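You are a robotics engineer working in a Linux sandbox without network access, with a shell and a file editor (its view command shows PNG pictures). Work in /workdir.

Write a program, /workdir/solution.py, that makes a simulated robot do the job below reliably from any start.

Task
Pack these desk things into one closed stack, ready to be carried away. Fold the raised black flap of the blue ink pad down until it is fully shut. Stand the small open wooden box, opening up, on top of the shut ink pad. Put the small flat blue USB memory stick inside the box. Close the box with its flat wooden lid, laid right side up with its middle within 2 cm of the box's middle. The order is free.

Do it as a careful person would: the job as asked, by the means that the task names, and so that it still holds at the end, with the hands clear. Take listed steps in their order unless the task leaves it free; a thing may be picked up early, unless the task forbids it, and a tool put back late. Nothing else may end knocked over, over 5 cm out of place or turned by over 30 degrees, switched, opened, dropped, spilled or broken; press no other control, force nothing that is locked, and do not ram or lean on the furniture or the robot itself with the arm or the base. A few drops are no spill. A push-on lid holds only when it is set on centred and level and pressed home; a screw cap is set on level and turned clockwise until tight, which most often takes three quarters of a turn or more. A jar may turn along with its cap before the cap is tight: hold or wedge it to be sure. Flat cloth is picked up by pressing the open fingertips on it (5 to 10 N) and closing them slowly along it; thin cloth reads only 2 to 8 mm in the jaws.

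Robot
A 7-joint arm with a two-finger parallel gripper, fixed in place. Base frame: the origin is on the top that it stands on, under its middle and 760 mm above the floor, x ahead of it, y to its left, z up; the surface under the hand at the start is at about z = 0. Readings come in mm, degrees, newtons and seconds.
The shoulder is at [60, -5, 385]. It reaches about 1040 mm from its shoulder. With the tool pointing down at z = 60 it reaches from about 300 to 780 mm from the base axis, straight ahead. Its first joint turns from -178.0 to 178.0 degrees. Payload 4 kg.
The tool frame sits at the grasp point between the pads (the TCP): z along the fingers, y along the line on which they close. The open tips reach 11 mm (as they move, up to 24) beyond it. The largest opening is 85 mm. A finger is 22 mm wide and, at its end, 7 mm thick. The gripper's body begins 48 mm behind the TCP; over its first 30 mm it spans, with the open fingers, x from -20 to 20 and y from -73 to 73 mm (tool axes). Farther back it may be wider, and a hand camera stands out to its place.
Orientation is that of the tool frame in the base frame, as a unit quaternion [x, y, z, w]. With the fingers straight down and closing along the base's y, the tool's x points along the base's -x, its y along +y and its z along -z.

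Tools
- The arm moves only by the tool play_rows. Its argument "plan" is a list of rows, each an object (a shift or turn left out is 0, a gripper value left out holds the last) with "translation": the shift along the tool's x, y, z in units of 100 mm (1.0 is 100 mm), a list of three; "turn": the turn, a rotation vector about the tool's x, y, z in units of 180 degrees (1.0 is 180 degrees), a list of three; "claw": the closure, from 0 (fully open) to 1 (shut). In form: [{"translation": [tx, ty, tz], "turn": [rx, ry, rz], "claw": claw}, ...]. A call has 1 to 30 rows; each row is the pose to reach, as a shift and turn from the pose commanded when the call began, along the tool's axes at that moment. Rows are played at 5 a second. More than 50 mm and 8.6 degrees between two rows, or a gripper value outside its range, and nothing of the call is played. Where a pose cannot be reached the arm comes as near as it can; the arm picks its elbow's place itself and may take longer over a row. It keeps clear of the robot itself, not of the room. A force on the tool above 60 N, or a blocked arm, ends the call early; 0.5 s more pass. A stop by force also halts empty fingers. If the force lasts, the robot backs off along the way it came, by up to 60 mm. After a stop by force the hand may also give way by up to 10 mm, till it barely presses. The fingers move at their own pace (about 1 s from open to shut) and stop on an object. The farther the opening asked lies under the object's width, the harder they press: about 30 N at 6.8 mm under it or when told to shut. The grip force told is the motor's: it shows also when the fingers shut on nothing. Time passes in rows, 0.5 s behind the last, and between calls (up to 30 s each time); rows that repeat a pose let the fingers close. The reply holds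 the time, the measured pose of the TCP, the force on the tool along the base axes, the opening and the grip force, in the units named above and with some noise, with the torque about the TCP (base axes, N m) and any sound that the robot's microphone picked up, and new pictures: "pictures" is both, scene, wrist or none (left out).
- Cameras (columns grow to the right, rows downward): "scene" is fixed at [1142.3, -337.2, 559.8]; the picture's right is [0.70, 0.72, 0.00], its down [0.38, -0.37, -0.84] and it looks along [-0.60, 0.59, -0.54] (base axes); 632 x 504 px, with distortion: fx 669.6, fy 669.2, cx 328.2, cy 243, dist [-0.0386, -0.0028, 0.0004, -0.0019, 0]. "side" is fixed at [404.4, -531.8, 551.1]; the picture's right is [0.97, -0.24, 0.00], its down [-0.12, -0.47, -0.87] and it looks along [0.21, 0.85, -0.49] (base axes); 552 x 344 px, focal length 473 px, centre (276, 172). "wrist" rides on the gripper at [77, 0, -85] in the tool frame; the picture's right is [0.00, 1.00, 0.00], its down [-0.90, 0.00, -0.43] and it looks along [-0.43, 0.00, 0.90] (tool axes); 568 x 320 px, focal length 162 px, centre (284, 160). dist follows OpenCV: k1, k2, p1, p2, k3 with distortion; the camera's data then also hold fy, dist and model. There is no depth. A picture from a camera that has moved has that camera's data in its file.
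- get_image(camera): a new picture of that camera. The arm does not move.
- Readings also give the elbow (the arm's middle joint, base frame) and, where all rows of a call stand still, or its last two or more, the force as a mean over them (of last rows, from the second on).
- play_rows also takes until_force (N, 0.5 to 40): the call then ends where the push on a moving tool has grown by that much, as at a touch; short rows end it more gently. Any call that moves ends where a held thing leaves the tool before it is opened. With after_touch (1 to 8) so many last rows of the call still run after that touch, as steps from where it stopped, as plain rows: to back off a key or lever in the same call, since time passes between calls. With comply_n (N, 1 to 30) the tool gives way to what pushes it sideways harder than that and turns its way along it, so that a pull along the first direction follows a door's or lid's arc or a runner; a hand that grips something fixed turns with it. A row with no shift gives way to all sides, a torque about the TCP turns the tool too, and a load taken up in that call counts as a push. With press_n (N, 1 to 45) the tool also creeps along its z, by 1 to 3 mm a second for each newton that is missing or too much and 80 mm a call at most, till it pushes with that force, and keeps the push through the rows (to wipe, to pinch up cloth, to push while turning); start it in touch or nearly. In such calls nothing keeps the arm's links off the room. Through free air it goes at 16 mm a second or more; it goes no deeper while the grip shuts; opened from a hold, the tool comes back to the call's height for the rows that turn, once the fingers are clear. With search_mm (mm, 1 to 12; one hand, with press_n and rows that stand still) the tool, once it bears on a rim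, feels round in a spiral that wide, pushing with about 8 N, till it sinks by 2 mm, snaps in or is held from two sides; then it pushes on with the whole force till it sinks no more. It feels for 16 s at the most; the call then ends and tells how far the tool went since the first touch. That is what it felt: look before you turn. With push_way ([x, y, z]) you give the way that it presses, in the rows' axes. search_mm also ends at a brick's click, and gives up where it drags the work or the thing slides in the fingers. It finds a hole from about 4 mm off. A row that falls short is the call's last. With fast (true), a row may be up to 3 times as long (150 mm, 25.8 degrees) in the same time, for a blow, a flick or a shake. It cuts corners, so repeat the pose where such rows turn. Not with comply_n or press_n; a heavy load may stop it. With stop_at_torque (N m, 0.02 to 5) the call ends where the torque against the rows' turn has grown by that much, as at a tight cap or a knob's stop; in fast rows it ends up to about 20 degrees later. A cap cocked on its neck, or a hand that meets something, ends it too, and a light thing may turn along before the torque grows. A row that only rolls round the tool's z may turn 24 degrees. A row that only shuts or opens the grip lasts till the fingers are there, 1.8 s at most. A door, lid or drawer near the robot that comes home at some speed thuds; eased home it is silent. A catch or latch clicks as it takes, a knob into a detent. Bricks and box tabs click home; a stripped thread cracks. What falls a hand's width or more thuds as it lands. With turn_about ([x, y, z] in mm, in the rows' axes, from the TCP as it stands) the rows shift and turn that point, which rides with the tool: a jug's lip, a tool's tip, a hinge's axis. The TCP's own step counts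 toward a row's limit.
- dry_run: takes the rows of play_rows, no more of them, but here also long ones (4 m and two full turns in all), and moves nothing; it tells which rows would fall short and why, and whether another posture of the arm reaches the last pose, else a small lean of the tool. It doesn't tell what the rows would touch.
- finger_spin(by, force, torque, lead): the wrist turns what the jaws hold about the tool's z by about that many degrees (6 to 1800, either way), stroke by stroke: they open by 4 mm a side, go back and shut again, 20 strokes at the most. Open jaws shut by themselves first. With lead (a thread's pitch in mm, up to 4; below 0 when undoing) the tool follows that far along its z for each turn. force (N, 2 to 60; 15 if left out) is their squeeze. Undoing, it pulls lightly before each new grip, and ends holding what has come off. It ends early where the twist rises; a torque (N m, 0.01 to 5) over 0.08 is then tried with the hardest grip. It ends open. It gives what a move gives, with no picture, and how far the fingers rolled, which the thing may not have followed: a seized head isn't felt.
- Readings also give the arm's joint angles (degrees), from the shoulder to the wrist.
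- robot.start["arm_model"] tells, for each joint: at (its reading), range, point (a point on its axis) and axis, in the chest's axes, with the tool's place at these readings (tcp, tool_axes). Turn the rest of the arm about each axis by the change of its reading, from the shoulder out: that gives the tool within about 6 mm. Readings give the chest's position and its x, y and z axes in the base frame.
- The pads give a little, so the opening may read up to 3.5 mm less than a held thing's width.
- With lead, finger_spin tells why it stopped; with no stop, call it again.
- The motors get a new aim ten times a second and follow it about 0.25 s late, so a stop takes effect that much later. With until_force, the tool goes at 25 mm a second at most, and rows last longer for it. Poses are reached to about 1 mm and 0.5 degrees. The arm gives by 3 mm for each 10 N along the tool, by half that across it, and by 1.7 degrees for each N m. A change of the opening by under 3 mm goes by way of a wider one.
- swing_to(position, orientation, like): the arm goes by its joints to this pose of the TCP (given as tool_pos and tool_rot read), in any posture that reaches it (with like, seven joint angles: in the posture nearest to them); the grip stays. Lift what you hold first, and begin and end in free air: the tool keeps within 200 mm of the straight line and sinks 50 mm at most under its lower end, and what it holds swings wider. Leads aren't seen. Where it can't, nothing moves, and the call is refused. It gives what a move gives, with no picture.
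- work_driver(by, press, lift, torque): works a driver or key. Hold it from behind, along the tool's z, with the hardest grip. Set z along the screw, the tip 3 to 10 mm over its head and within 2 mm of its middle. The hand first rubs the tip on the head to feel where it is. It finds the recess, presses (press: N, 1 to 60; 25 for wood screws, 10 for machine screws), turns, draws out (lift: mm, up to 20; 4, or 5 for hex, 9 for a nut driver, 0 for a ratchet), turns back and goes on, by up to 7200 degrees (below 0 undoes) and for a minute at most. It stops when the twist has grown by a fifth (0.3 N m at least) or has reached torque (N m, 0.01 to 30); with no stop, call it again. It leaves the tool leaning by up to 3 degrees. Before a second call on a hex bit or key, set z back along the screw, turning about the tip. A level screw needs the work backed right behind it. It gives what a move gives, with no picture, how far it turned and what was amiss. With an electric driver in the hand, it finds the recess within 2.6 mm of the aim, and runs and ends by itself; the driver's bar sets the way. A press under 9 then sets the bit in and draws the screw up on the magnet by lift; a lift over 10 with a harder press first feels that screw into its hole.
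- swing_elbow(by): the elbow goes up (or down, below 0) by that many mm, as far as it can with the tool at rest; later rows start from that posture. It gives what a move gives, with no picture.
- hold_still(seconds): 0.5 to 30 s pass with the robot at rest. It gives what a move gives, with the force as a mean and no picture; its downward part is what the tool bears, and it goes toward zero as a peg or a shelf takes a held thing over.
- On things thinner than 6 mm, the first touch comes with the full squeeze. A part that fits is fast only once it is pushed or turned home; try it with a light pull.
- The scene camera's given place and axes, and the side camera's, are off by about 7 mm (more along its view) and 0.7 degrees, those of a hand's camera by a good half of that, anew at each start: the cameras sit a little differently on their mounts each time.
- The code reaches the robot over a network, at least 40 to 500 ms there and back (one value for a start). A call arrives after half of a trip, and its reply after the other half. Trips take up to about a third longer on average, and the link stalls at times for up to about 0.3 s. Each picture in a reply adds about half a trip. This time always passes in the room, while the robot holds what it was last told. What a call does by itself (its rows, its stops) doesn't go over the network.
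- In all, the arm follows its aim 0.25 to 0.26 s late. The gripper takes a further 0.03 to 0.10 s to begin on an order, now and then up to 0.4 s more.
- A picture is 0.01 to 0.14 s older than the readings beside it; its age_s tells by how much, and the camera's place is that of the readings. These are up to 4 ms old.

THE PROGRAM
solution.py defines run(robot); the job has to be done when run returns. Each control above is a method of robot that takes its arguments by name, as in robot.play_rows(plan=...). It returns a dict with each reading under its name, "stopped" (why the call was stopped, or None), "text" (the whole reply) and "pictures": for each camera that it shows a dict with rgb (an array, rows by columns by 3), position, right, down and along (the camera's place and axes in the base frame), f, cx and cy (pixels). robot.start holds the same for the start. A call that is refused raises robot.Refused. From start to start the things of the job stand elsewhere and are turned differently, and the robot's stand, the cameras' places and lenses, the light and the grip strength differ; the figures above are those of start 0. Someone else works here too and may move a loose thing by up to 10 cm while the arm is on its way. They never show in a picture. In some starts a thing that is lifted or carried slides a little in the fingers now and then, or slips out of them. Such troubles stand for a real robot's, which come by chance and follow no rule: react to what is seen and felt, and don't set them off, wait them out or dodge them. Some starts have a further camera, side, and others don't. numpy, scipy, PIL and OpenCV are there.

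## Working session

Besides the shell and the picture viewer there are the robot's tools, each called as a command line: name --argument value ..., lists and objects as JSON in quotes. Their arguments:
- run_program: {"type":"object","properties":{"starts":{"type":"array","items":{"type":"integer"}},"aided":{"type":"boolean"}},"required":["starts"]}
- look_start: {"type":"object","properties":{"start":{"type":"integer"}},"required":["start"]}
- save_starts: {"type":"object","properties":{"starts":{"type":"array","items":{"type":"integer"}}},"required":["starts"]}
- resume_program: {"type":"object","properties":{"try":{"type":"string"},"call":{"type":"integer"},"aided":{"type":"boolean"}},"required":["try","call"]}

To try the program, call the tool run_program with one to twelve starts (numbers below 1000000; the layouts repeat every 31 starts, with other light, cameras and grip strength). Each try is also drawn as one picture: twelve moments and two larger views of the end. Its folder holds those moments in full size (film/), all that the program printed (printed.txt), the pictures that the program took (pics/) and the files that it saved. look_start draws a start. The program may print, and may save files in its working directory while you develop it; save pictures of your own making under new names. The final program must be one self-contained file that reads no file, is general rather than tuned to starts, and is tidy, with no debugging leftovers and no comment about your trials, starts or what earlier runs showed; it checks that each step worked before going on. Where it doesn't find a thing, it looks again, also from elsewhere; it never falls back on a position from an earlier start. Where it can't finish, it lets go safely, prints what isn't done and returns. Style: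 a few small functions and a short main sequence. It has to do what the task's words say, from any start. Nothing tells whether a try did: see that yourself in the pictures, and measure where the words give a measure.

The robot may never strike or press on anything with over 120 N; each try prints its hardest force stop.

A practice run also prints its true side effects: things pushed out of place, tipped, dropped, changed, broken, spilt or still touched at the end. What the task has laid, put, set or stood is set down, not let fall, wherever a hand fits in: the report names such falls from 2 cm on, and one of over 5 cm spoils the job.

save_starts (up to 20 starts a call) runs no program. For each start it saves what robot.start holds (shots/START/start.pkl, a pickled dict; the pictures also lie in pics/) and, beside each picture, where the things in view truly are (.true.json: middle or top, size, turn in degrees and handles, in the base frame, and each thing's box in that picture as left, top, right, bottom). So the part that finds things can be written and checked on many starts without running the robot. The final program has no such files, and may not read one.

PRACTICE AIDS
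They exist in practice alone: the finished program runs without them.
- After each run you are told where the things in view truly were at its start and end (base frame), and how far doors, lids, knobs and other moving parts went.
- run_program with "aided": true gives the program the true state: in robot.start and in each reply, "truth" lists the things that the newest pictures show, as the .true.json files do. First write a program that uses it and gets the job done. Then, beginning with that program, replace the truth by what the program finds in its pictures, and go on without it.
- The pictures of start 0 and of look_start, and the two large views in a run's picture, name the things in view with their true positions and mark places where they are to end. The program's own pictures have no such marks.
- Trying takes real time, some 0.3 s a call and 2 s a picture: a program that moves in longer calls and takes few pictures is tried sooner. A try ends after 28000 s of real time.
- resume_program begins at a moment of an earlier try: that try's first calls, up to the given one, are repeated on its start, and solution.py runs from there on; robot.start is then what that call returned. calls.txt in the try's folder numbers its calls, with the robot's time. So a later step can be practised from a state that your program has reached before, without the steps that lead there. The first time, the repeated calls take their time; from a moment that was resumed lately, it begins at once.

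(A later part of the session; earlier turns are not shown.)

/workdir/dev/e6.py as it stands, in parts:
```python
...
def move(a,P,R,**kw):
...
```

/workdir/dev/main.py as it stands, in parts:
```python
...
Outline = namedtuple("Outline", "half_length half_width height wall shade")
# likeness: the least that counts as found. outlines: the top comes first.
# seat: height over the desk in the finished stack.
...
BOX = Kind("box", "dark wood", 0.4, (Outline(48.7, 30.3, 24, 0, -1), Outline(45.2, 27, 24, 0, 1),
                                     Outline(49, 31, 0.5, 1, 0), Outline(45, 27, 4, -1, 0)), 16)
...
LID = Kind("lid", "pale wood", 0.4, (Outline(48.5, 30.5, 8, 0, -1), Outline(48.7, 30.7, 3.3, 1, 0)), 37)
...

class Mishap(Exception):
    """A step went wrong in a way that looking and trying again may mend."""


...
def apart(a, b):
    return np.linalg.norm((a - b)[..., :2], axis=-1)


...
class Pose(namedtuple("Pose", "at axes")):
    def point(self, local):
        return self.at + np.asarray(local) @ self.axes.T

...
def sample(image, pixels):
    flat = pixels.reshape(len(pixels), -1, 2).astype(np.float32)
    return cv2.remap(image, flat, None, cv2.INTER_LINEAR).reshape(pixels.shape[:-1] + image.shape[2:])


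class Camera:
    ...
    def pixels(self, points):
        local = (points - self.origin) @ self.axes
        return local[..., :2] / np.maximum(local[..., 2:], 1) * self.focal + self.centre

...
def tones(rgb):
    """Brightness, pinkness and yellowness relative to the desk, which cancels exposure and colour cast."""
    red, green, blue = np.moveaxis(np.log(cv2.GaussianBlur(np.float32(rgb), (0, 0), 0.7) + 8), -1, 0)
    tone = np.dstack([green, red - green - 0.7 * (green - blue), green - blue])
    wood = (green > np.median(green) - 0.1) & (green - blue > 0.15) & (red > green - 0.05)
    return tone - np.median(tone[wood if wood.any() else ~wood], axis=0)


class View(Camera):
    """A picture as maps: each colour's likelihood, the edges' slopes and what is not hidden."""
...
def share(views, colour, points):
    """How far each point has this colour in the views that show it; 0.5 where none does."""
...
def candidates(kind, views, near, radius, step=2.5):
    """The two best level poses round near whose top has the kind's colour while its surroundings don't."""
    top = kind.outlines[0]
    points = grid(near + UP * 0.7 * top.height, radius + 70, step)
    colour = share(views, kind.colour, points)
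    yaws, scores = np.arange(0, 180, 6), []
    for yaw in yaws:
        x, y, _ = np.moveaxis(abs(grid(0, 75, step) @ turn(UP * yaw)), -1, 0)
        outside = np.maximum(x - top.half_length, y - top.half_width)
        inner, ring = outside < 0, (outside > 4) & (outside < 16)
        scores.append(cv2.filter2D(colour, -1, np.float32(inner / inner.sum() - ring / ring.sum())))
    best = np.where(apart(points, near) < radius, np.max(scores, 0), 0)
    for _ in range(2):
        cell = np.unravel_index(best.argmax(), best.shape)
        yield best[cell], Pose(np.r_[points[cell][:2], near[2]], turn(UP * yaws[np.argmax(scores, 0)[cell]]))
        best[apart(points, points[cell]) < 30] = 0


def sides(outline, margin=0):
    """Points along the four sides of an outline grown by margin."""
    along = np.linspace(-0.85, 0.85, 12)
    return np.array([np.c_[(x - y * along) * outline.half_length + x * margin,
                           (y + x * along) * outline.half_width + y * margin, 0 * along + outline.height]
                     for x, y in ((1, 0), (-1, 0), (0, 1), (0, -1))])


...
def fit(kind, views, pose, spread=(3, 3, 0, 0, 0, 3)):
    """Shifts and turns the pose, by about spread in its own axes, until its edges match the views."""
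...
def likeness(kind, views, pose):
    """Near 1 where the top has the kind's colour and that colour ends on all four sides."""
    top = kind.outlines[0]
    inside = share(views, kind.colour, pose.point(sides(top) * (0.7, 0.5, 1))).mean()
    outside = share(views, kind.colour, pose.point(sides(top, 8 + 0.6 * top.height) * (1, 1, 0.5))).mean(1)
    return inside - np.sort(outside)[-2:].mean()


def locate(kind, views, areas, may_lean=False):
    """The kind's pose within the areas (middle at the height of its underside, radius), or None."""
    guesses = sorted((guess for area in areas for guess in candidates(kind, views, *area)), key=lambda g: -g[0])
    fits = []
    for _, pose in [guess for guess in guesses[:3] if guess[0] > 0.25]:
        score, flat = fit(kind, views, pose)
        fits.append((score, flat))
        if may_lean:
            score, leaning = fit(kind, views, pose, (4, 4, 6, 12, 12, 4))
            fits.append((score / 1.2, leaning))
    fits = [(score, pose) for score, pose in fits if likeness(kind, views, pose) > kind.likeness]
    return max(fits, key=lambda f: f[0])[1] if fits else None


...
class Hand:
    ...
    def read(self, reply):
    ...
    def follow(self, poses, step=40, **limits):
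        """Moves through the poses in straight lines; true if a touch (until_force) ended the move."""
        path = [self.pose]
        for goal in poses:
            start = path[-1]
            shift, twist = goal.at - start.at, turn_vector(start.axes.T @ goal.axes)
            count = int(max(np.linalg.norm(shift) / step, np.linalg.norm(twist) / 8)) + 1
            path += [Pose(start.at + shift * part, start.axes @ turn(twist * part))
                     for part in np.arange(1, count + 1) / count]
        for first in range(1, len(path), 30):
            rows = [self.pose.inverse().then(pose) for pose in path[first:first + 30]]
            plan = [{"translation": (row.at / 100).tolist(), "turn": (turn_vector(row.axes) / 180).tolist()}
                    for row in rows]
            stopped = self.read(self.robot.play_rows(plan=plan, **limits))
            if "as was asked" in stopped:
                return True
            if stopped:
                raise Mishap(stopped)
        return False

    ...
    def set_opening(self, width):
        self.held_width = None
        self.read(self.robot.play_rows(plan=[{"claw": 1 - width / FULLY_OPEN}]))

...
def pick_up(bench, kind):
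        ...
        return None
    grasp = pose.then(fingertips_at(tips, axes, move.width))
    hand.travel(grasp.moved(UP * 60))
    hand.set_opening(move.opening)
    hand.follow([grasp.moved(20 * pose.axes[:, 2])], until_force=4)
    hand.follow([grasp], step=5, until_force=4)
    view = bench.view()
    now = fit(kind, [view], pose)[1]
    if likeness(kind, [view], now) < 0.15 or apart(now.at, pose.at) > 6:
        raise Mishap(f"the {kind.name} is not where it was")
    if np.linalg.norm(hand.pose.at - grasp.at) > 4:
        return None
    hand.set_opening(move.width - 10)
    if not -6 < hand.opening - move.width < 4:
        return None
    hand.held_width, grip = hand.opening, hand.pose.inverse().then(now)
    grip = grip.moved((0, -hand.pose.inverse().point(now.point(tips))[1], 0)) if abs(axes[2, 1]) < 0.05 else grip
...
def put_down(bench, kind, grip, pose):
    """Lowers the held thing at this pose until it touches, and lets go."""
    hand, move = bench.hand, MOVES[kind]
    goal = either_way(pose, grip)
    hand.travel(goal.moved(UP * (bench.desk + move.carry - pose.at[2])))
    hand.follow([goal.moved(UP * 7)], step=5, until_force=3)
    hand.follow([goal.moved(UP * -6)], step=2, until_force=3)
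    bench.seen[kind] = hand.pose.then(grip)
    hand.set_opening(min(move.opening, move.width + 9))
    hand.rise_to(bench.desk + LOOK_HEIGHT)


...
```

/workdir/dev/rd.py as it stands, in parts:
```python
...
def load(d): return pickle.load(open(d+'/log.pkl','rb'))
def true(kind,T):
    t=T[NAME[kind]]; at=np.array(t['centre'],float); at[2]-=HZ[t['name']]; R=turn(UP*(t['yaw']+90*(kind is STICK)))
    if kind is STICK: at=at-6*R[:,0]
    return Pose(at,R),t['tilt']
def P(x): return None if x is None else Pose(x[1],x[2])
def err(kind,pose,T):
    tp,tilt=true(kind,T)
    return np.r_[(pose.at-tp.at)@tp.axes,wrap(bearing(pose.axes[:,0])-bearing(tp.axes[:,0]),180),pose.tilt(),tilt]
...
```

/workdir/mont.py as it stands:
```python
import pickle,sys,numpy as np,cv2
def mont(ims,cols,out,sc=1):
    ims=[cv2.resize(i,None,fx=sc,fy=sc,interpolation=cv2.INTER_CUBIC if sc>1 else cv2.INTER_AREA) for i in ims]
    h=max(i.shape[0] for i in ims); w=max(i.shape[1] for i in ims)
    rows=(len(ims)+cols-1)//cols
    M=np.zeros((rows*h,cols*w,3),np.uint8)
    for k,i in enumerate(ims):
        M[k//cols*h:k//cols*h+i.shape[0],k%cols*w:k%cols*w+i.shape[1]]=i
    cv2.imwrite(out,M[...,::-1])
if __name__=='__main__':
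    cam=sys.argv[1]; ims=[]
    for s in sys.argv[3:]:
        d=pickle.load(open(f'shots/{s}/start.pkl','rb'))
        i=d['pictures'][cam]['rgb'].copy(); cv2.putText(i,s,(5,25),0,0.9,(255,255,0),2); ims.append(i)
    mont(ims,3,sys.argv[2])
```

View /workdir/v/a.png

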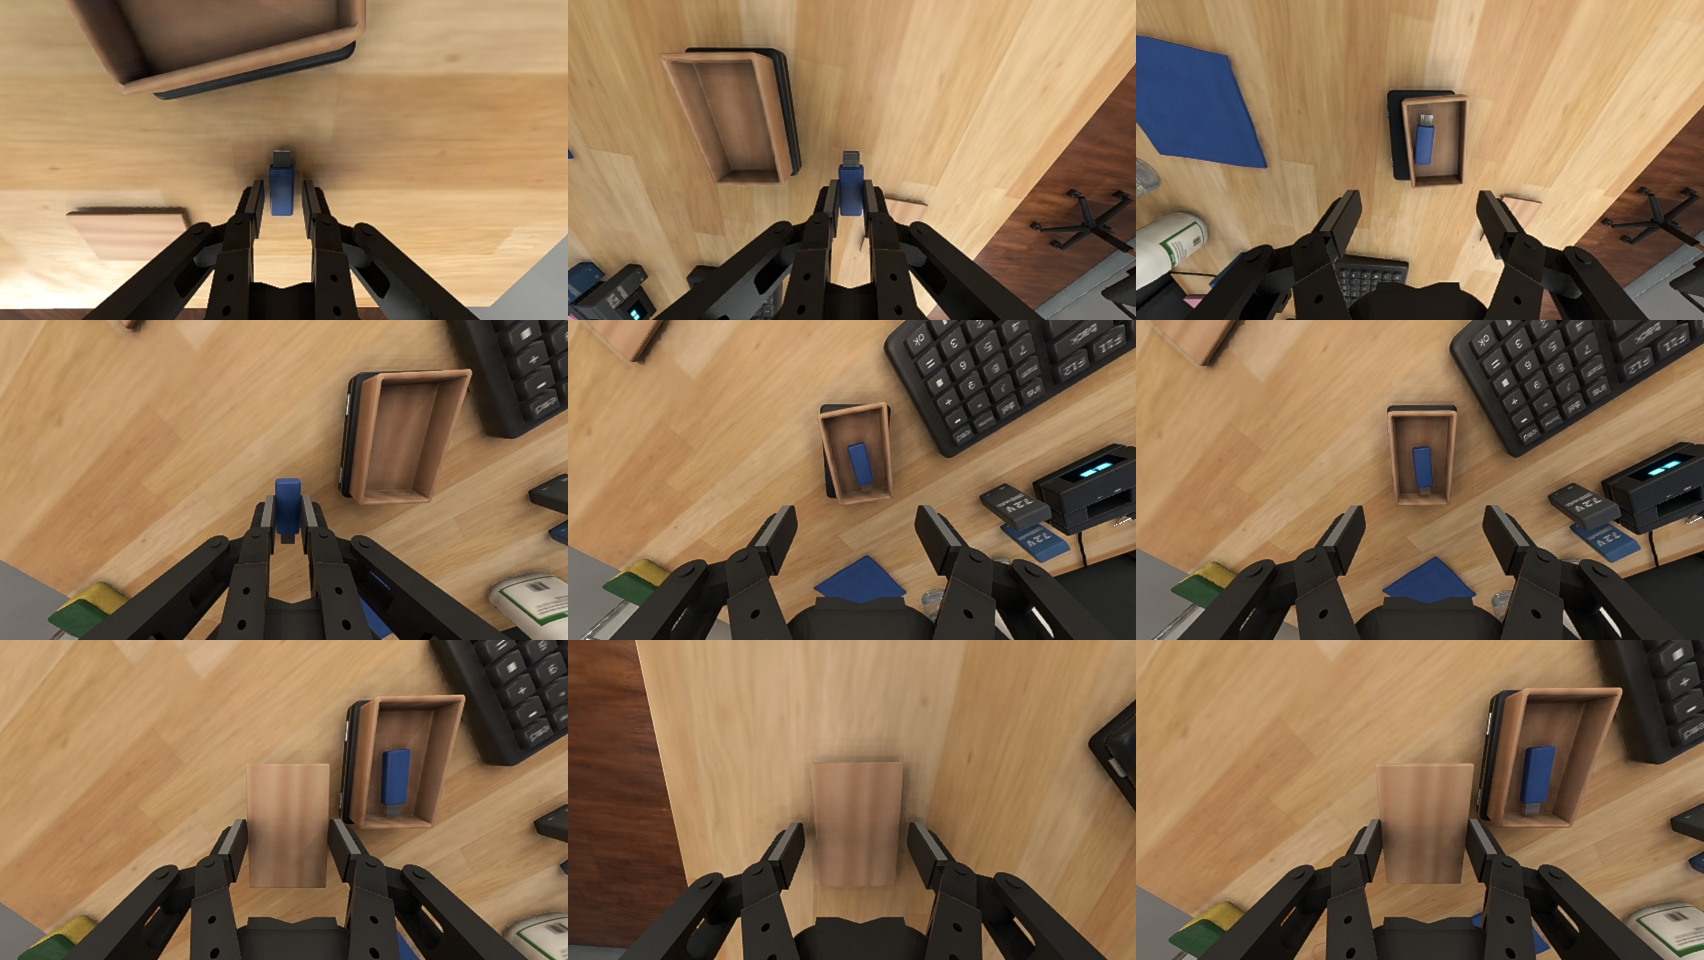

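```bash
cd /workdir && python - <<'E'
import sys; sys.path[:0]=['dev','.']
from rd import *
for d,a,b in (('runs/011_start7',223,233),('runs/011_start12',169,179)):
  D=load(d)
  for e in D['log']:
    if e[0]=='call' and a<e[3]['time_s']<b: r=e[3]; print(e[1],e[2] if e[1]!='swing_to' else '',r['time_s'],r['tool_pos'],r['opening'],r['wrist_force'],(r['stopped'] or '')[:30],r['heard'])
  print([(D['pics'][i]['truth']['wooden card box']['centre']) for i in (23,24,25)])
for i in (42,50,79):
    p=D['pics'][i]; m=[e for e in D['log'] if e[:2]==('out','calibrate')][-1][4][0]; v=View(p['pic'],m); tp=true(BOX,p['truth'])[0]; top=BOX.outlines[0]
    print(i,share([v],BOX.colour,tp.point(sides(top)*(.7,.5,1))).mean(1).round(2).tolist(),share([v],BOX.colour,tp.point(sides(top,22)*(1,1,.5))).mean(1).round(2).tolist(),[round(c[0],2) for c in candidates(BOX,[v],tp.at,40)])
p=D['pics'][73]; v=View(p['pic'],m); tp=true(LID,p['truth'])[0]; print(likeness(LID,[v],tp),err(LID,fit(LID,[v],tp)[1],p['truth']),np.median(sample(tones(p['pic']['rgb']),v.pixels(tp.point(sides(LID.outlines[0])*(.7,.5,1)))),1).round(2).tolist())
print(err(LID,fit(LID,[v],P([e for e in D['log'] if e[:2]==('out','locate') and e[2][1][-1][1]==72][0][4]))[1],p['truth']))
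E
```

```text
play_rows {'until_force': 3} 223.9 [596.9, 199.3, 47.1] 18.8 [-0.6, -0.1, 0.1] stopped in row 6: the force on None
play_rows {} 225.2 [597.0, 198.6, 47.2] 26.6 [0.2, -0.1, 0.1]  None
play_rows {} 226.9 [597.1, 198.2, 109.9] 26.6 [-0.3, -0.2, -1.2]  None
play_rows {} 228.6 [597.3, 198.3, 108.9] 85.2 [0.0, 0.0, -0.2]  None
play_rows {} 230.0 [560.1, 131.2, 110.4] 85.2 [0.1, 0.1, -0.2]  None
play_rows {} 231.1 [564.3, 129.7, 108.5] 85.2 [1.0, 0.1, 0.4]  None
[[597.0, 199.0, 28.0], [601.0, 184.0, 28.0], [601.0, 184.0, 28.0]]
play_rows {} 169.1 [667.7, 155.1, 35.4] 19.5 [-0.4, 0.5, 0.2]  None
play_rows {} 169.9 [666.2, 155.1, 33.4] 19.5 [0.1, -0.7, 0.9]  None
play_rows {'until_force': 3} 171.2 [668.3, 156.2, 13.4] 19.5 [0.6, -1.1, 0.3]  None
play_rows {'until_force': 3} 173.0 [668.0, 155.0, 6.7] 19.5 [0.6, -0.4, 1.3] stopped in row 6: the force on None
play_rows {} 174.5 [666.7, 155.1, 6.6] 26.9 [0.0, 0.5, -0.4]  None
play_rows {} 176.6 [666.7, 155.7, 69.1] 26.9 [0.0, 0.1, -1.1]  None
play_rows {} 178.2 [666.7, 155.7, 68.6] 85.3 [0.4, -0.4, -0.7]  None
[[669.0, 156.0, -12.0], [675.0, 157.0, -12.0], [675.0, 157.0, -12.0]]
42 [0.8799999952316284, 0.3799999952316284, 0.2800000011920929, 0.8399999737739563] [0.05000000074505806, 0.38999998569488525, 0.09000000357627869, 0.05000000074505806] [np.float32(0.46), np.float32(0.34)]
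50 [0.8999999761581421, 0.41999998688697815, 0.27000001072883606, 0.7699999809265137] [0.05000000074505806, 0.3499999940395355, 0.17000000178813934, 0.05999999865889549] [np.float32(0.44), np.float32(0.32)]
79 [0.8700000047683716, 0.47999998927116394, 0.27000001072883606, 0.8399999737739563] [0.05000000074505806, 0.3499999940395355, 0.15000000596046448, 0.05000000074505806] [np.float32(0.47), np.float32(0.33)]
0.14586282 [-0.4 -0.   0.  -0.1  0.   0. ] [[-0.3499999940395355, 0.10999999940395355, -0.029999999329447746], [-0.1899999976158142, 0.09000000357627869, -0.03999999910593033], [-0.3700000047683716, 0.09000000357627869, -0.03999999910593033], [-0.25, 0.09000000357627869, -0.05999999865889549]]
[-0.3 -0.  -0.4 -0.2  0.   0. ]
```

```bash
cd /workdir && python - <<'E'
s=open('dev/main.py').read()
def rep(a,b,n=1):
    global s
    assert s.count(a)>=1,a
    s=s.replace(a,b)
a=s.index('# likeness: the least'); b=s.index('class Mishap')
s=s[:a]+'''# colours: its own, then what may lie in it. likeness: the least that counts as found.
# seat: its height over the desk in the finished stack. outlines: its top comes first.
Kind = namedtuple("Kind", "name colours likeness seat outlines")
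OPEN_PAD = Kind("open ink pad", ("ink",), 0.5, 0, (Outline(48.5, 29.7, 13, 0, -1),))
PAD = Kind("shut ink pad", ("black",), 0.55, 0, (Outline(54, 35, 16, 0, 1), Outline(55, 36, 2, 1, 1)))
BOX = Kind("box", ("dark wood", "blue"), 0.4, 16, (Outline(48.7, 30.3, 24, 0, -1), Outline(45.2, 27, 24, 0, 1),
                                                   Outline(49, 31, 0.5, 1, 0), Outline(45, 27, 4, -1, 0)))
STICK = Kind("memory stick", ("blue",), 0.58, 20, (Outline(22.3, 9.2, 9.5, 0, 1), Outline(22.5, 9.5, 1, 1, 1)))
LID = Kind("lid", ("pale wood",), 0.4, 37, (Outline(48.5, 30.5, 8, 0, -1), Outline(48.7, 30.7, 3.3, 1, 0)))

# How a thing is moved: onto what; its width; the opening to take it and to let it go; the fingertips'
# height over its underside; how far the hand may lean sideways; its height on the way; how exactly it must lie.
Move = namedtuple("Move", "onto width opening release tips roll carry slack")
MOVES = {
    BOX: Move(PAD, 62, 80, 74, 8, 8, 34, 9),
    STICK: Move(BOX, 19, 32, 24, 2, 12, 47, 25),
    LID: Move(BOX, 62, 77, 72, 2, 2, 47, 3),
}


'''+s[b:]
rep("colour = share(views, kind.colour, points)","colour = share(views, kind.colours[0], points)")
rep("inside = share(views, kind.colour, pose.point(sides(top) * (0.7, 0.5, 1))).mean()","inside = sum(share(views, colour, pose.point(sides(top) * (0.7, 0.5, 1))).mean() for colour in kind.colours)")
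rep("outside = share(views, kind.colour, pose","outside = share(views, kind.colours[0], pose")
rep("return inside - np.sort","return min(inside, 1) - np.sort")
a=s.index("    fits = []\n"); b=s.index("    fits = [(score, pose) for")
s=s[:a]+'''    guesses = [pose for score, pose in guesses[:3] if score > max(0.2, 0.6 * guesses[0][0])]
    fits = [fit(kind, views, pose) for pose in guesses]
    if may_lean and guesses:
        score, pose = fit(kind, views, guesses[0], (4, 4, 6, 12, 12, 4))
        fits.append((score / 1.2, pose))
'''+s[b:]
rep("    if likeness(kind, [view], now) < 0.15 or apart(now.at, pose.at) > 6:","    bare = share([view], \"desk\", now.point(sides(kind.outlines[0], -4))).mean(1)\n    if bare.max() > 0.65 or apart(now.at, pose.at) > 6:")
rep("hand.set_opening(min(move.opening, move.width + 9))","hand.set_opening(move.release)")
rep('''            if stopped:
                raise Mishap(stopped)''','''            if "left the tool" in stopped:
                return self.follow(path[first:], step, **limits)
            if stopped:
                raise Mishap(stopped)''')
open('dev/main.py','w').write(s)
E
cat dev/main.py dev/hook.py > solution.py
```

```text
(no output)
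```

run_program --starts '[0,12,20,10]' --aided true

```text
start 0: the program ran to its end; ended at 1284 s after 801 calls; force stops 0; side effects: none; picture: runs/012_start0/film.png
truly, at the start (base frame, mm): ink pad lid middle [646.0, 166.0, 41.0], turned to 110.1 degrees (shut 0.0, open 180.0); wooden card box middle [865.0, 193.0, 12.0], turned 145.0 degrees; ink pad middle [700.0, 173.0, 7.0], turned 97.0 degrees; blue memory stick middle [770.0, 42.0, 5.0], turned 0.0 degrees; wooden lid middle [587.0, 75.0, 4.0], turned 0.0 degrees; battery pack middle [460.0, 350.0, 28.0], turned 0.0 degrees; spray bottle trigger middle [555.0, 487.0, 180.0], turned to -0.0 degrees (shut 0.0, open 20.0); battery pack middle [450.0, 420.0, 28.0], turned 10.0 degrees; lid middle [620.0, 530.0, 210.0], turned 0.0 degrees; spray bottle middle [525.0, 495.0, 112.0], turned 165.0 degrees; battery charger middle [370.0, 400.0, 17.0], turned 0.0 degrees; keyboard middle [280.0, 185.0, 13.0], turned 1.0 degrees; water bottle middle [620.0, 530.0, 107.0], turned 0.0 degrees; orange memory stick middle [270.0, 308.0, 5.0], turned 20.0 degrees; microfibre cloth middle [727.0, 419.0, 3.0]
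truly, at the end (base frame, mm): ink pad lid middle [701.0, 173.0, 14.0], turned to -0.0 degrees (shut 0.0, open 180.0); wooden card box middle [868.0, 171.0, 12.0], turned 149.0 degrees; ink pad middle [701.0, 173.0, 7.0], turned 97.0 degrees; blue memory stick middle [770.0, 42.0, 5.0], turned 0.0 degrees; wooden lid middle [587.0, 75.0, 4.0], turned 0.0 degrees; microfibre cloth middle [727.0, 419.0, 3.0]; battery pack middle [460.0, 350.0, 28.0], turned 0.0 degrees; sponge middle [1010.0, 175.0, 16.0]; spray bottle trigger middle [555.0, 487.0, 180.0], turned to -0.0 degrees (shut 0.0, open 20.0); battery pack middle [450.0, 420.0, 28.0], turned 10.0 degrees; water bottle middle [620.0, 530.0, 107.0], turned 0.0 degrees; spray bottle middle [525.0, 495.0, 112.0], turned 165.0 degrees; lid middle [620.0, 530.0, 210.0], turned 0.0 degrees; cordless desk lamp middle [940.0, 451.0, 228.0], turned 0.0 degrees; battery charger middle [370.0, 400.0, 17.0], turned 0.0 degrees; keyboard middle [280.0, 185.0, 13.0], turned 1.0 degrees
truly, parts that move: ink pad lid turns from 0 (shut) to 180 (open) degrees: 110.1 at the start, -0 to 110.1 on the way, -0 at the end; spray bottle trigger turns from 0 (shut) to 20 (open) degrees: -0 at the start, -0 to -0 on the way, -0 at the end; desk lamp switch slides from 0 (shut) to 2 (open) mm: -0 at the start, -0 to -0 on the way, -0 at the end
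Not finished: too many tries

start 12: the program ran to its end; ended at 257 s after 206 calls; force stops 0; side effects: none; picture: runs/012_start12/film.png
truly, at the start (base frame, mm): ink pad lid middle [624.0, 189.0, 1.0], turned to 110.1 degrees (shut 0.0, open 180.0); wooden card box middle [533.0, 133.0, -28.0], turned 89.0 degrees; ink pad middle [668.0, 157.0, -33.0], turned 54.0 degrees; blue memory stick middle [480.0, 308.0, -35.0], turned 180.0 degrees; wooden lid middle [600.0, 385.0, -36.0], turned 180.0 degrees; desk mains plug middle [520.0, -288.0, 130.0], turned 180.0 degrees; lid middle [630.0, -180.0, 170.0], turned 180.0 degrees; water bottle middle [630.0, -180.0, 67.0], turned 180.0 degrees; spray bottle trigger middle [695.0, -137.0, 140.0], turned to -0.0 degrees (shut 0.0, open 20.0); desk mains cord middle [483.0, -237.0, -27.0]; cordless desk lamp middle [310.0, -101.0, 188.0], turned 180.0 degrees; microfibre cloth middle [523.0, -69.0, -37.0]; spray bottle middle [725.0, -145.0, 72.0], turned -15.0 degrees; desk lamp switch middle [263.0, -173.0, -18.0], slid to -0.0 (shut 0.0, open 2.0); battery pack middle [800.0, -70.0, -12.0], turned -170.0 degrees; battery pack middle [790.0, 0.0, -12.0], turned 180.0 degrees
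truly, at the end (base frame, mm): ink pad lid middle [669.0, 157.0, -26.0], turned to -0.0 degrees (shut 0.0, open 180.0); wooden card box middle [668.0, 156.0, -12.0], turned 54.0 degrees; ink pad middle [669.0, 157.0, -33.0], turned 54.0 degrees; blue memory stick middle [664.0, 153.0, -15.0], turned 144.0 degrees; wooden lid middle [667.0, 156.0, 1.0], turned -126.0 degrees; battery pack middle [790.0, 0.0, -12.0], turned 180.0 degrees; battery pack middle [800.0, -70.0, -12.0], turned -170.0 degrees; microfibre cloth middle [523.0, -69.0, -37.0]; spray bottle trigger middle [695.0, -137.0, 140.0], turned to -0.0 degrees (shut 0.0, open 20.0); spray bottle middle [725.0, -145.0, 72.0], turned -15.0 degrees; battery charger middle [880.0, -50.0, -23.0], turned 180.0 degrees; water bottle middle [630.0, -180.0, 67.0], turned 180.0 degrees; keyboard middle [970.0, 165.0, -27.0], turned -179.0 degrees; lid middle [630.0, -180.0, 170.0], turned 180.0 degrees; desk mains cord middle [483.0, -237.0, -27.0]; sponge middle [240.0, 175.0, -24.0]
truly, parts that move: ink pad lid turns from 0 (shut) to 180 (open) degrees: 110.1 at the start, -0 to 110.1 on the way, -0 at the end; spray bottle trigger turns from 0 (shut) to 20 (open) degrees: -0 at the start, -0 to -0 on the way, -0 at the end; desk lamp switch slides from 0 (shut) to 2 (open) mm: -0 at the start, -0 to -0 on the way, -0 at the end
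Trying again: the thing slipped out of the fingers
The stack is packed.

start 20: the program ran to its end; ended at 863 s after 679 calls; force stops 0; side effects: none; picture: runs/012_start20/film.png
truly, at the start (base frame, mm): ink pad lid middle [626.0, 189.0, 1.0], turned to 110.1 degrees (shut 0.0, open 180.0); wooden card box middle [539.0, 166.0, -28.0], turned -131.0 degrees; ink pad middle [677.0, 210.0, -33.0], turned 112.0 degrees; blue memory stick middle [480.0, 308.0, -35.0], turned 180.0 degrees; wooden lid middle [782.0, 348.0, -36.0], turned 180.0 degrees; sponge middle [240.0, 175.0, -24.0]; microfibre cloth middle [523.0, -69.0, -37.0]; cordless desk lamp middle [310.0, -101.0, 188.0], turned 180.0 degrees; lid middle [630.0, -180.0, 170.0], turned 180.0 degrees; spray bottle trigger middle [695.0, -137.0, 140.0], turned to -0.0 degrees (shut 0.0, open 20.0); water bottle middle [630.0, -180.0, 67.0], turned 180.0 degrees; desk lamp switch middle [263.0, -173.0, -18.0], slid to -0.0 (shut 0.0, open 2.0)
truly, at the end (base frame, mm): ink pad lid middle [678.0, 210.0, -26.0], turned to -0.0 degrees (shut 0.0, open 180.0); wooden card box middle [699.0, 219.0, -12.0], turned 96.0 degrees; ink pad middle [678.0, 210.0, -33.0], turned 112.0 degrees; blue memory stick middle [697.0, 225.0, -15.0], turned 6.0 degrees; wooden lid middle [786.0, 354.0, -36.0], turned 180.0 degrees; battery pack middle [790.0, 0.0, -12.0], turned 180.0 degrees; battery pack middle [800.0, -70.0, -12.0], turned -170.0 degrees; microfibre cloth middle [523.0, -69.0, -37.0]; keyboard middle [970.0, 165.0, -27.0], turned -179.0 degrees; spray bottle trigger middle [695.0, -137.0, 140.0], turned to -0.0 degrees (shut 0.0, open 20.0); battery charger middle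 [880.0, -50.0, -23.0], turned 180.0 degrees; spray bottle middle [725.0, -145.0, 72.0], turned -15.0 degrees; orange memory stick middle [980.0, 41.0, -35.0], turned -160.0 degrees; water bottle middle [630.0, -180.0, 67.0], turned 180.0 degrees; lid middle [630.0, -180.0, 170.0], turned 180.0 degrees; sponge middle [240.0, 175.0, -24.0]
truly, parts that move: ink pad lid turns from 0 (shut) to 180 (open) degrees: 110.1 at the start, -0 to 110.1 on the way, -0 at the end; spray bottle trigger turns from 0 (shut) to 20 (open) degrees: -0 at the start, -0 to -0 on the way, -0 at the end; desk lamp switch slides from 0 (shut) to 2 (open) mm: -0 at the start, -0 to -0 on the way, -0 at the end; backup key slides from 0 (shut) to 2 (open) mm: -0 at the start, -0 to -0 on the way, -0 at the end
Trying again: the thing slipped out of the fingers
Trying again: the thing slipped out of the fingers
Trying again: the thing slipped out of the fingers
Not finished: too many tries

start 10: the program ran to its end; ended at 1185 s after 716 calls; force stops 0; side effects: none; picture: runs/012_start10/film.png
truly, at the start (base frame, mm): ink pad lid middle [772.0, 51.0, 41.0], turned to 110.1 degrees (shut 0.0, open 180.0); wooden card box middle [833.0, 268.0, 12.0], turned -16.0 degrees; ink pad middle [724.0, 76.0, 7.0], turned -118.0 degrees; blue memory stick middle [820.0, 92.0, 5.0], turned 0.0 degrees; wooden lid middle [539.0, 21.0, 4.0], turned 0.0 degrees
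truly, at the end (base frame, mm): ink pad lid middle [724.0, 76.0, 14.0], turned to -0.0 degrees (shut 0.0, open 180.0); wooden card box middle [730.0, 76.0, 28.0], turned 63.0 degrees; ink pad middle [724.0, 76.0, 7.0], turned -118.0 degrees; blue memory stick middle [830.0, 70.0, 5.0], turned 7.0 degrees; wooden lid middle [539.0, 21.0, 4.0], turned 0.0 degrees; sponge middle [1060.0, 225.0, 16.0]
truly, parts that move: ink pad lid turns from 0 (shut) to 180 (open) degrees: 110.1 at the start, -0 to 110.1 on the way, -0 at the end; spray bottle trigger turns from 0 (shut) to 20 (open) degrees: -0 at the start, -0 to -0 on the way, -0 at the end; desk lamp switch slides from 0 (shut) to 2 (open) mm: -0 at the start, -0 to -0 on the way, -0 at the end
Not finished: too many tries
```

```bash
cd /workdir && python dev/rd.py runs/012_start* | cut -c1-420 | sed 's/, 0.0, 0.0\]/]/g; s/, 0.0, 90.0\]/]/g; s/, / /g'
```

```text
runs/012_start0 cpu 104 lamp (118 'module' 187.6) open15 box13 memo12 lid11 cal[1.5 -0.9 -7.2 0.1 -0.1 -0.3] 0.9 open0 box1 memo1 lid2 k pad#6[-0.0 -0.0 0.4 0.0] k pad#8[-0.1 0.3 0.4 0.1] f0.03 f0.95 
  73 fold_flap f0.75 HEARD(thud) felt 15.5 k pad#11[-0.3 0.2 0.4 0.1] cal[1.4 -1.3 -6.9 0.1 -0.1 -0.3] -0.5 lid#13- box#13- => box 
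  118 pick_up box#15[-0.3 1.3 -0.5 0.7] 
  149 take_aim k pad#17- NONE 
  165 put_down k pad#19[0.2 0.1 -1.0 0.1] lid#21- box#21- => box 
  209 pick_up box#23[-0.8 1.3 -0.5 0.4] 
  241 take_aim k pad#25- NONE 
  248 put_down k pad#27[0.1 0.3 -1.0 0.1] lid#29- box#29- => box 
  285 pick_up box#31[-0.6 1.6 -0.5 0.6] 
  315 take_aim k pad#33- NONE 
  323 put_down k pad#35[-0.0 0.1 -1.0 -0.1] lid#37- box#37- => box 
  363 pick_up box#39[-0.7 1.3 -0.5 -0.2] 
  394 take_aim k pad#41- NONE 
  402 put_down k pad#43[-0.2 0.3 -1.0 -0.1] lid#45- box#45- => box 
  441 pick_up box#47[-0.8 1.2 -0.5 -0.0] 
  475 take_aim k pad#49- NONE 
  490 put_down k pad#51[-0.1 0.2 -1.0 -0.1] lid#53- box#53- => box 
  537 pick_up box#55[-0.7 1.2 -0.5 0.0] 
  567 take_aim k pad#57- NONE 
  574 put_down k pad#59[0.1 0.3 -1.0 0.1] lid#61- box#61- => box 
  611 pick_up box#63[-0.4 1.4 -0.5 0.2] 
  641 take_aim k pad#65- NONE 
  649 put_down k pad#67[0.1 0.4 -1.0 -0.1] lid#69- box#69- => box 
  685 pick_up box#71[-0.4 1.3 -0.5 -0.0] 
  717 take_aim k pad#73- NONE 
  724 put_down k pad#75[-0.2 0.2 -1.0 0.1] lid#77- box#77- => box 
  763 pick_up box#79[-0.5 0.8 -0.5 0.1] 
  796 take_aim k pad#81- NONE 
  803 put_down k pad#83[-0.3 0.4 -1.0 -0.1] lid#85- box#85- => box 
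  842 pick_up box#87[-0.5 1.7 -0.5 -0.4] 
  876 take_aim k pad#89- NONE 
  884 put_down k pad#91[-0.4 0.3 -1.0 -0.1] lid#93- box#93- => box 
  921 pick_up box#95[-0.4 0.6 -0.5 0.0] 
  953 take_aim k pad#97- NONE 
  968 put_down k pad#99[-0.0 0.3 -1.0 -0.0] lid#101- box#101- => box 
  1014 pick_up box#103[0.3 1.4 -0.5 0.4] 
  1046 take_aim k pad#105- NONE 
  1061 put_down k pad#107[-0.1 0.3 -1.0 0.0] lid#109- box#109- => box 
  1107 pick_up box#111[-0.4 1.2 -0.5 0.4] 
  1137 take_aim k pad#113- NONE 
  1154 put_down k pad#115[-0.2 0.3 -1.0 -0.1] lid#117- box#117- => box 
  1201 pick_up box#119[-0.2 1.8 -0.5 0.5] 
  1232 take_aim k pad#121- NONE 
  1247 put_down k pad#123[-0.3 0.3 -1.0 -0.0]
runs/012_start10 cpu 113 lamp (118 'module' 166.7) open16 box? memo12 lid19 cal[-1.7 -1.9 1.1 -0.2 0.1 0.2] 1.6 open0 box2 memo? lid2 k pad#6[0.5 -0.5 1.1 0.4] k pad#8[0.5 -0.5 1.1 0.4] f0.92 f0.03 
  62 fold_flap f0.85 HEARD(thud) felt 15.4 k pad#11[0.1 -0.4 1.1 0.2] cal[-1.7 -2.4 1.5 -0.1 0.0 0.2] -0.6 lid#13- box#13- => box 
  110 pick_up box#15[-0.3 -1.2 -0.6 0.2] 
  137 take_aim k pad#17- NONE 
  148 put_down k pad#19[-0.3 -0.2 -1.1 0.7] lid#21- box#21- => box 
  187 pick_up box#23[-0.1 -1.4 -0.6 -0.1] 
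  215 take_aim k pad#25- NONE 
  226 put_down k pad#27[-0.2 -0.4 -1.1 0.5] lid#29- box#29- => box 
  266 pick_up box#31[-0.1 -1.1 -0.6 0.1] 
  293 take_aim k pad#33- NONE 
  305 put_down k pad#35[-0.1 -0.3 -1.1 0.3] lid#37- box#37- => box 
  346 pick_up box#39[-1.0 -1.2 -0.6 0.2] 
  376 take_aim k pad#41- NONE 
  387 put_down k pad#43[-0.4 -0.2 -1.1 0.4] lid#45- box#45- => box 
  426 pick_up box#47[-0.5 -1.0 -0.6 0.5] 
  455 take_aim k pad#49- NONE 
  466 put_down k pad#51[-0.3 -0.1 -1.1 0.2] lid#53- box#53- => box 
  504 pick_up box#55[-0.2 -0.5 -0.6 0.3] 
  531 take_aim k pad#57- NONE 
  542 put_down k pad#59[-0.3 -0.2 -1.1 0.5] lid#61- box#61- => box 
  582 pick_up box#63[-0.0 -0.9 -0.6 0.8] 
  610 take_aim k pad#65- NONE 
  622 put_down k pad#67[-0.2 -0.1 -1.1 0.4] lid#69- box#69- => box 
  660 pick_up box#71[-0.4 -1.2 -0.6 0.2] 
  689 take_aim k pad#73- NONE 
  700 put_down k pad#75[-0.1 -0.1 -1.1 0.4] lid#77- box#77- => box 
  742 pick_up box#79[-0.5 -0.8 -0.6 -0.2] 
  770 take_aim k pad#81- NONE 
  781 put_down k pad#83[-0.5 -0.3 -1.1 0.3] lid#85- box#85- => box 
  820 pick_up box#87[-0.1 -1.5 -0.6 0.3] 
  848 take_aim k pad#89- NONE 
  860 put_down k pad#91[-0.6 -0.4 -1.1 0.2] lid#93- box#93- => box 
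  901 pick_up box#95[-0.0 -1.2 -0.6 -0.3] 
  928 take_aim k pad#97- NONE 
  939 put_down k pad#99[-0.2 -0.3 -1.1 0.3] lid#101- box#101- => box 
  978 pick_up box#103[-0.8 -1.5 -0.6 0.2] 
  1005 take_aim k pad#105[-0.0 -0.3 -1.1 0.4] 
  1015 put_down lid#107- box#107[-0.6 0.5 -0.6 -0.2] stick#107[-0.6 0.5 -0.6 -1.1] => memory stick 
  1032 pick_up stick#109[-2.2 -0.2 0.5 -4.3 19.1 90.0] NONE 
  1068 drag lid#114- box#114[-0.6 0.9 -0.6 -0.6] stick#114- => memory stick 
  1108 pick_up stick#116[0.2 0.3 -0.6 -0.1] stick#118[0.3 0.3 -0.6 1.4] NONE 
  1157 drag
runs/012_start12 cpu 51 lamp (38 'upper' 205.2) open21 box24 memo? lid? cal[-2.4 3.4 3.8 0.2 -0.2 0.1] -39.3 open1 box1 memo1 lid1 k pad#6[0.9 -0.8 0.2 0.1] k pad#8[0.7 -0.6 0.2 0.0] f0.16 f0.87 
  58 fold_flap f0.90 HEARD(thud) felt -24.6 k pad#11[0.2 0.6 0.2 -0.2] cal[-2.6 3.3 4.0 0.2 -0.1 0.1] -40.6 lid#13- box#13- => box 
  99 pick_up box#15[0.6 0.2 -0.6 0.4] 
  121 take_aim k pad#17[-0.5 0.4 -1.1 -0.2] 
  123 put_down lid#19- box#19[1.1 0.7 -0.6 0.1] stick#19- => memory stick 
  138 pick_up stick#21[-0.7 0.2 -0.6 0.1] 
  159 take_aim RAISE Mishap('the thing slipped out of the fingers') STOP(stopped in row 1: the held thi) lid#24- box#24[0.9 0.8 -0.6 0.3] stick#24- => memory stick 
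  169 pick_up stick#26[-0.1 0.4 -0.6 -0.2] stick#28[-0.2 0.1 -0.6 0.4] 
  196 take_aim box#30[0.3 0.4 -0.6 0.4] 
  198 put_down lid#32- box#32[1.6 0.7 -0.6 0.1] stick#32[0.6 -0.4 -0.6 0.4] => lid 
  212 pick_up lid#34[0.5 -0.8 -0.6 0.1] 
  237 take_aim box#36[0.2 0.2 -0.6 -0.0] 
  244 put_down lid#38[-2.9 0.1 -0.6 0.0] => None
runs/012_start20 cpu 135 lamp (41 'upper' 731.8) open81 box74 memo58 lid77 cal[2.4 -5.3 2.2 0.1 0.2 -0.1] -42.9 open1 box1 memo0 lid2 k pad#6[0.0 0.3 -3.4 0.2] k pad#8[0.1 0.3 -3.4 -0.0] f0.23 f0.94 
  49 fold_flap f0.92 HEARD(thud) felt -24.5 k pad#11[0.5 -0.0 -3.4 -0.2] cal[2.2 -4.6 1.7 0.1 0.2 -0.1] -40.5 lid#13- box#13- => box 
  90 pick_up box#15[-1.1 -1.0 -0.5 -0.3] 
  115 take_aim k pad#17- NONE 
  122 put_down k pad#19[1.3 0.0 -1.0 0.2] lid#21- box#21- => box 
  154 pick_up box#23[-1.0 -1.6 -0.5 0.1] RAISE Mishap('the thing slipped out of the fingers') STOP(stopped in row 2: the held thi) lid#26- box#26- => box 
  194 pick_up box#28[-1.3 -0.3 -0.5 -0.0] 
  218 take_aim k pad#30- NONE 
  225 put_down k pad#32[1.1 0.1 -1.0 0.1] lid#34- box#34- => box 
  257 pick_up box#36[-1.4 -1.1 -0.5 0.6] 
  281 take_aim k pad#38- NONE 
  289 put_down k pad#40[1.5 0.1 -1.0 0.3] lid#42- box#42- => box 
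  321 pick_up box#44[-1.8 -0.9 -0.5 -0.3] 
  346 take_aim k pad#46- NONE 
  353 put_down k pad#48[0.9 0.1 -1.0 0.1] lid#50- box#50- => box 
  386 pick_up box#52[-1.0 -1.3 -0.5 -0.0] 
  410 take_aim k pad#54- NONE 
  417 put_down k pad#56[0.9 -0.1 -1.0 0.2] lid#58- box#58- => box 
  451 pick_up box#60[-1.3 -1.4 -0.5 0.1] 
  475 take_aim k pad#62- NONE 
  482 put_down k pad#64[1.1 0.3 -1.0 -0.0] lid#66- box#66- => box 
  514 pick_up box#68[-1.0 -0.8 -0.5 -0.1] 
  538 take_aim k pad#70[0.8 0.6 -1.0 -0.1] 
  546 put_down lid#72- box#72[1.5 -0.3 -0.5 -0.0] stick#72- => memory stick 
  561 pick_up stick#74[-1.3 0.1 -0.5 -0.7] 
  592 take_aim RAISE Mishap('the thing slipped out of the fingers') STOP(stopped in row 2: the held thi) lid#77- box#77[1.6 -0.2 -0.5 0.3] stick#77[2.2 1.1 -3.9 0.4 7.1 90.0] => memory stick 
  610 pick_up stick#79[0.6 0.2 -0.5 -0.6] 
  633 take_aim box#81[1.2 0.2 -0.5 0.3] 
  635 put_down lid#83- box#83[1.5 -0.7 -0.5 0.5] stick#83[1.1 0.7 -0.5 0.2] => lid 
  649 pick_up lid#85[-0.3 -1.3 -0.5 0.0] 
  676 take_aim box#87- NONE 
  681 put_down box#89[1.8 -1.1 -0.5 0.3] lid#91- box#91[1.4 -1.2 -0.5 0.2] stick#91[1.0 0.5 -0.5 -0.1] => lid 
  709 pick_up lid#93[-0.1 -1.8 -0.5 -0.0] 
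  733 take_aim box#95- NONE 
  739 put_down box#97[1.3 -0.9 -0.5 0.2] lid#99- box#99[1.5 -0.7 -0.5 -0.1] stick#99[1.0 1.0 -0.5 -0.3] => lid 
  770 pick_up lid#101[-0.1 -2.2 -0.5 -0.0] 
  794 take_aim box#103- NONE 
  800 put_down box#105[1.5 0.0 -0.5 -0.5] lid#107- box#107[1.5 0.1 -0.5 -0.2] => box 
  829 pick_up box#109[2.2 0.1 -0.5 -0.7] 
  861 take_aim STOP(stopped in row 4: the held thi) RAISE Mishap('the thing slipped out of the fingers')
```

```bash
cd /workdir
python - <<'E'
import sys; sys.path[:0]=['dev','.']
from rd import *
ims=[]
for d,ids in (('runs/012_start0',(17,)),('runs/012_start10',(17,105,109,110,119)),('runs/012_start20',(17,87,77)),('runs/012_start12',(36,37,38))):
    D=load(d)
    for i in ids:
        im=D['pics'][i]['pic']['rgb'].copy(); cv2.putText(im,'%s #%d'%(d[9:],i),(4,18),0,.6,(255,255,0),2); ims.append(im)
mont(ims,3,'v/a.png')
E
```

```text
(no output)
```

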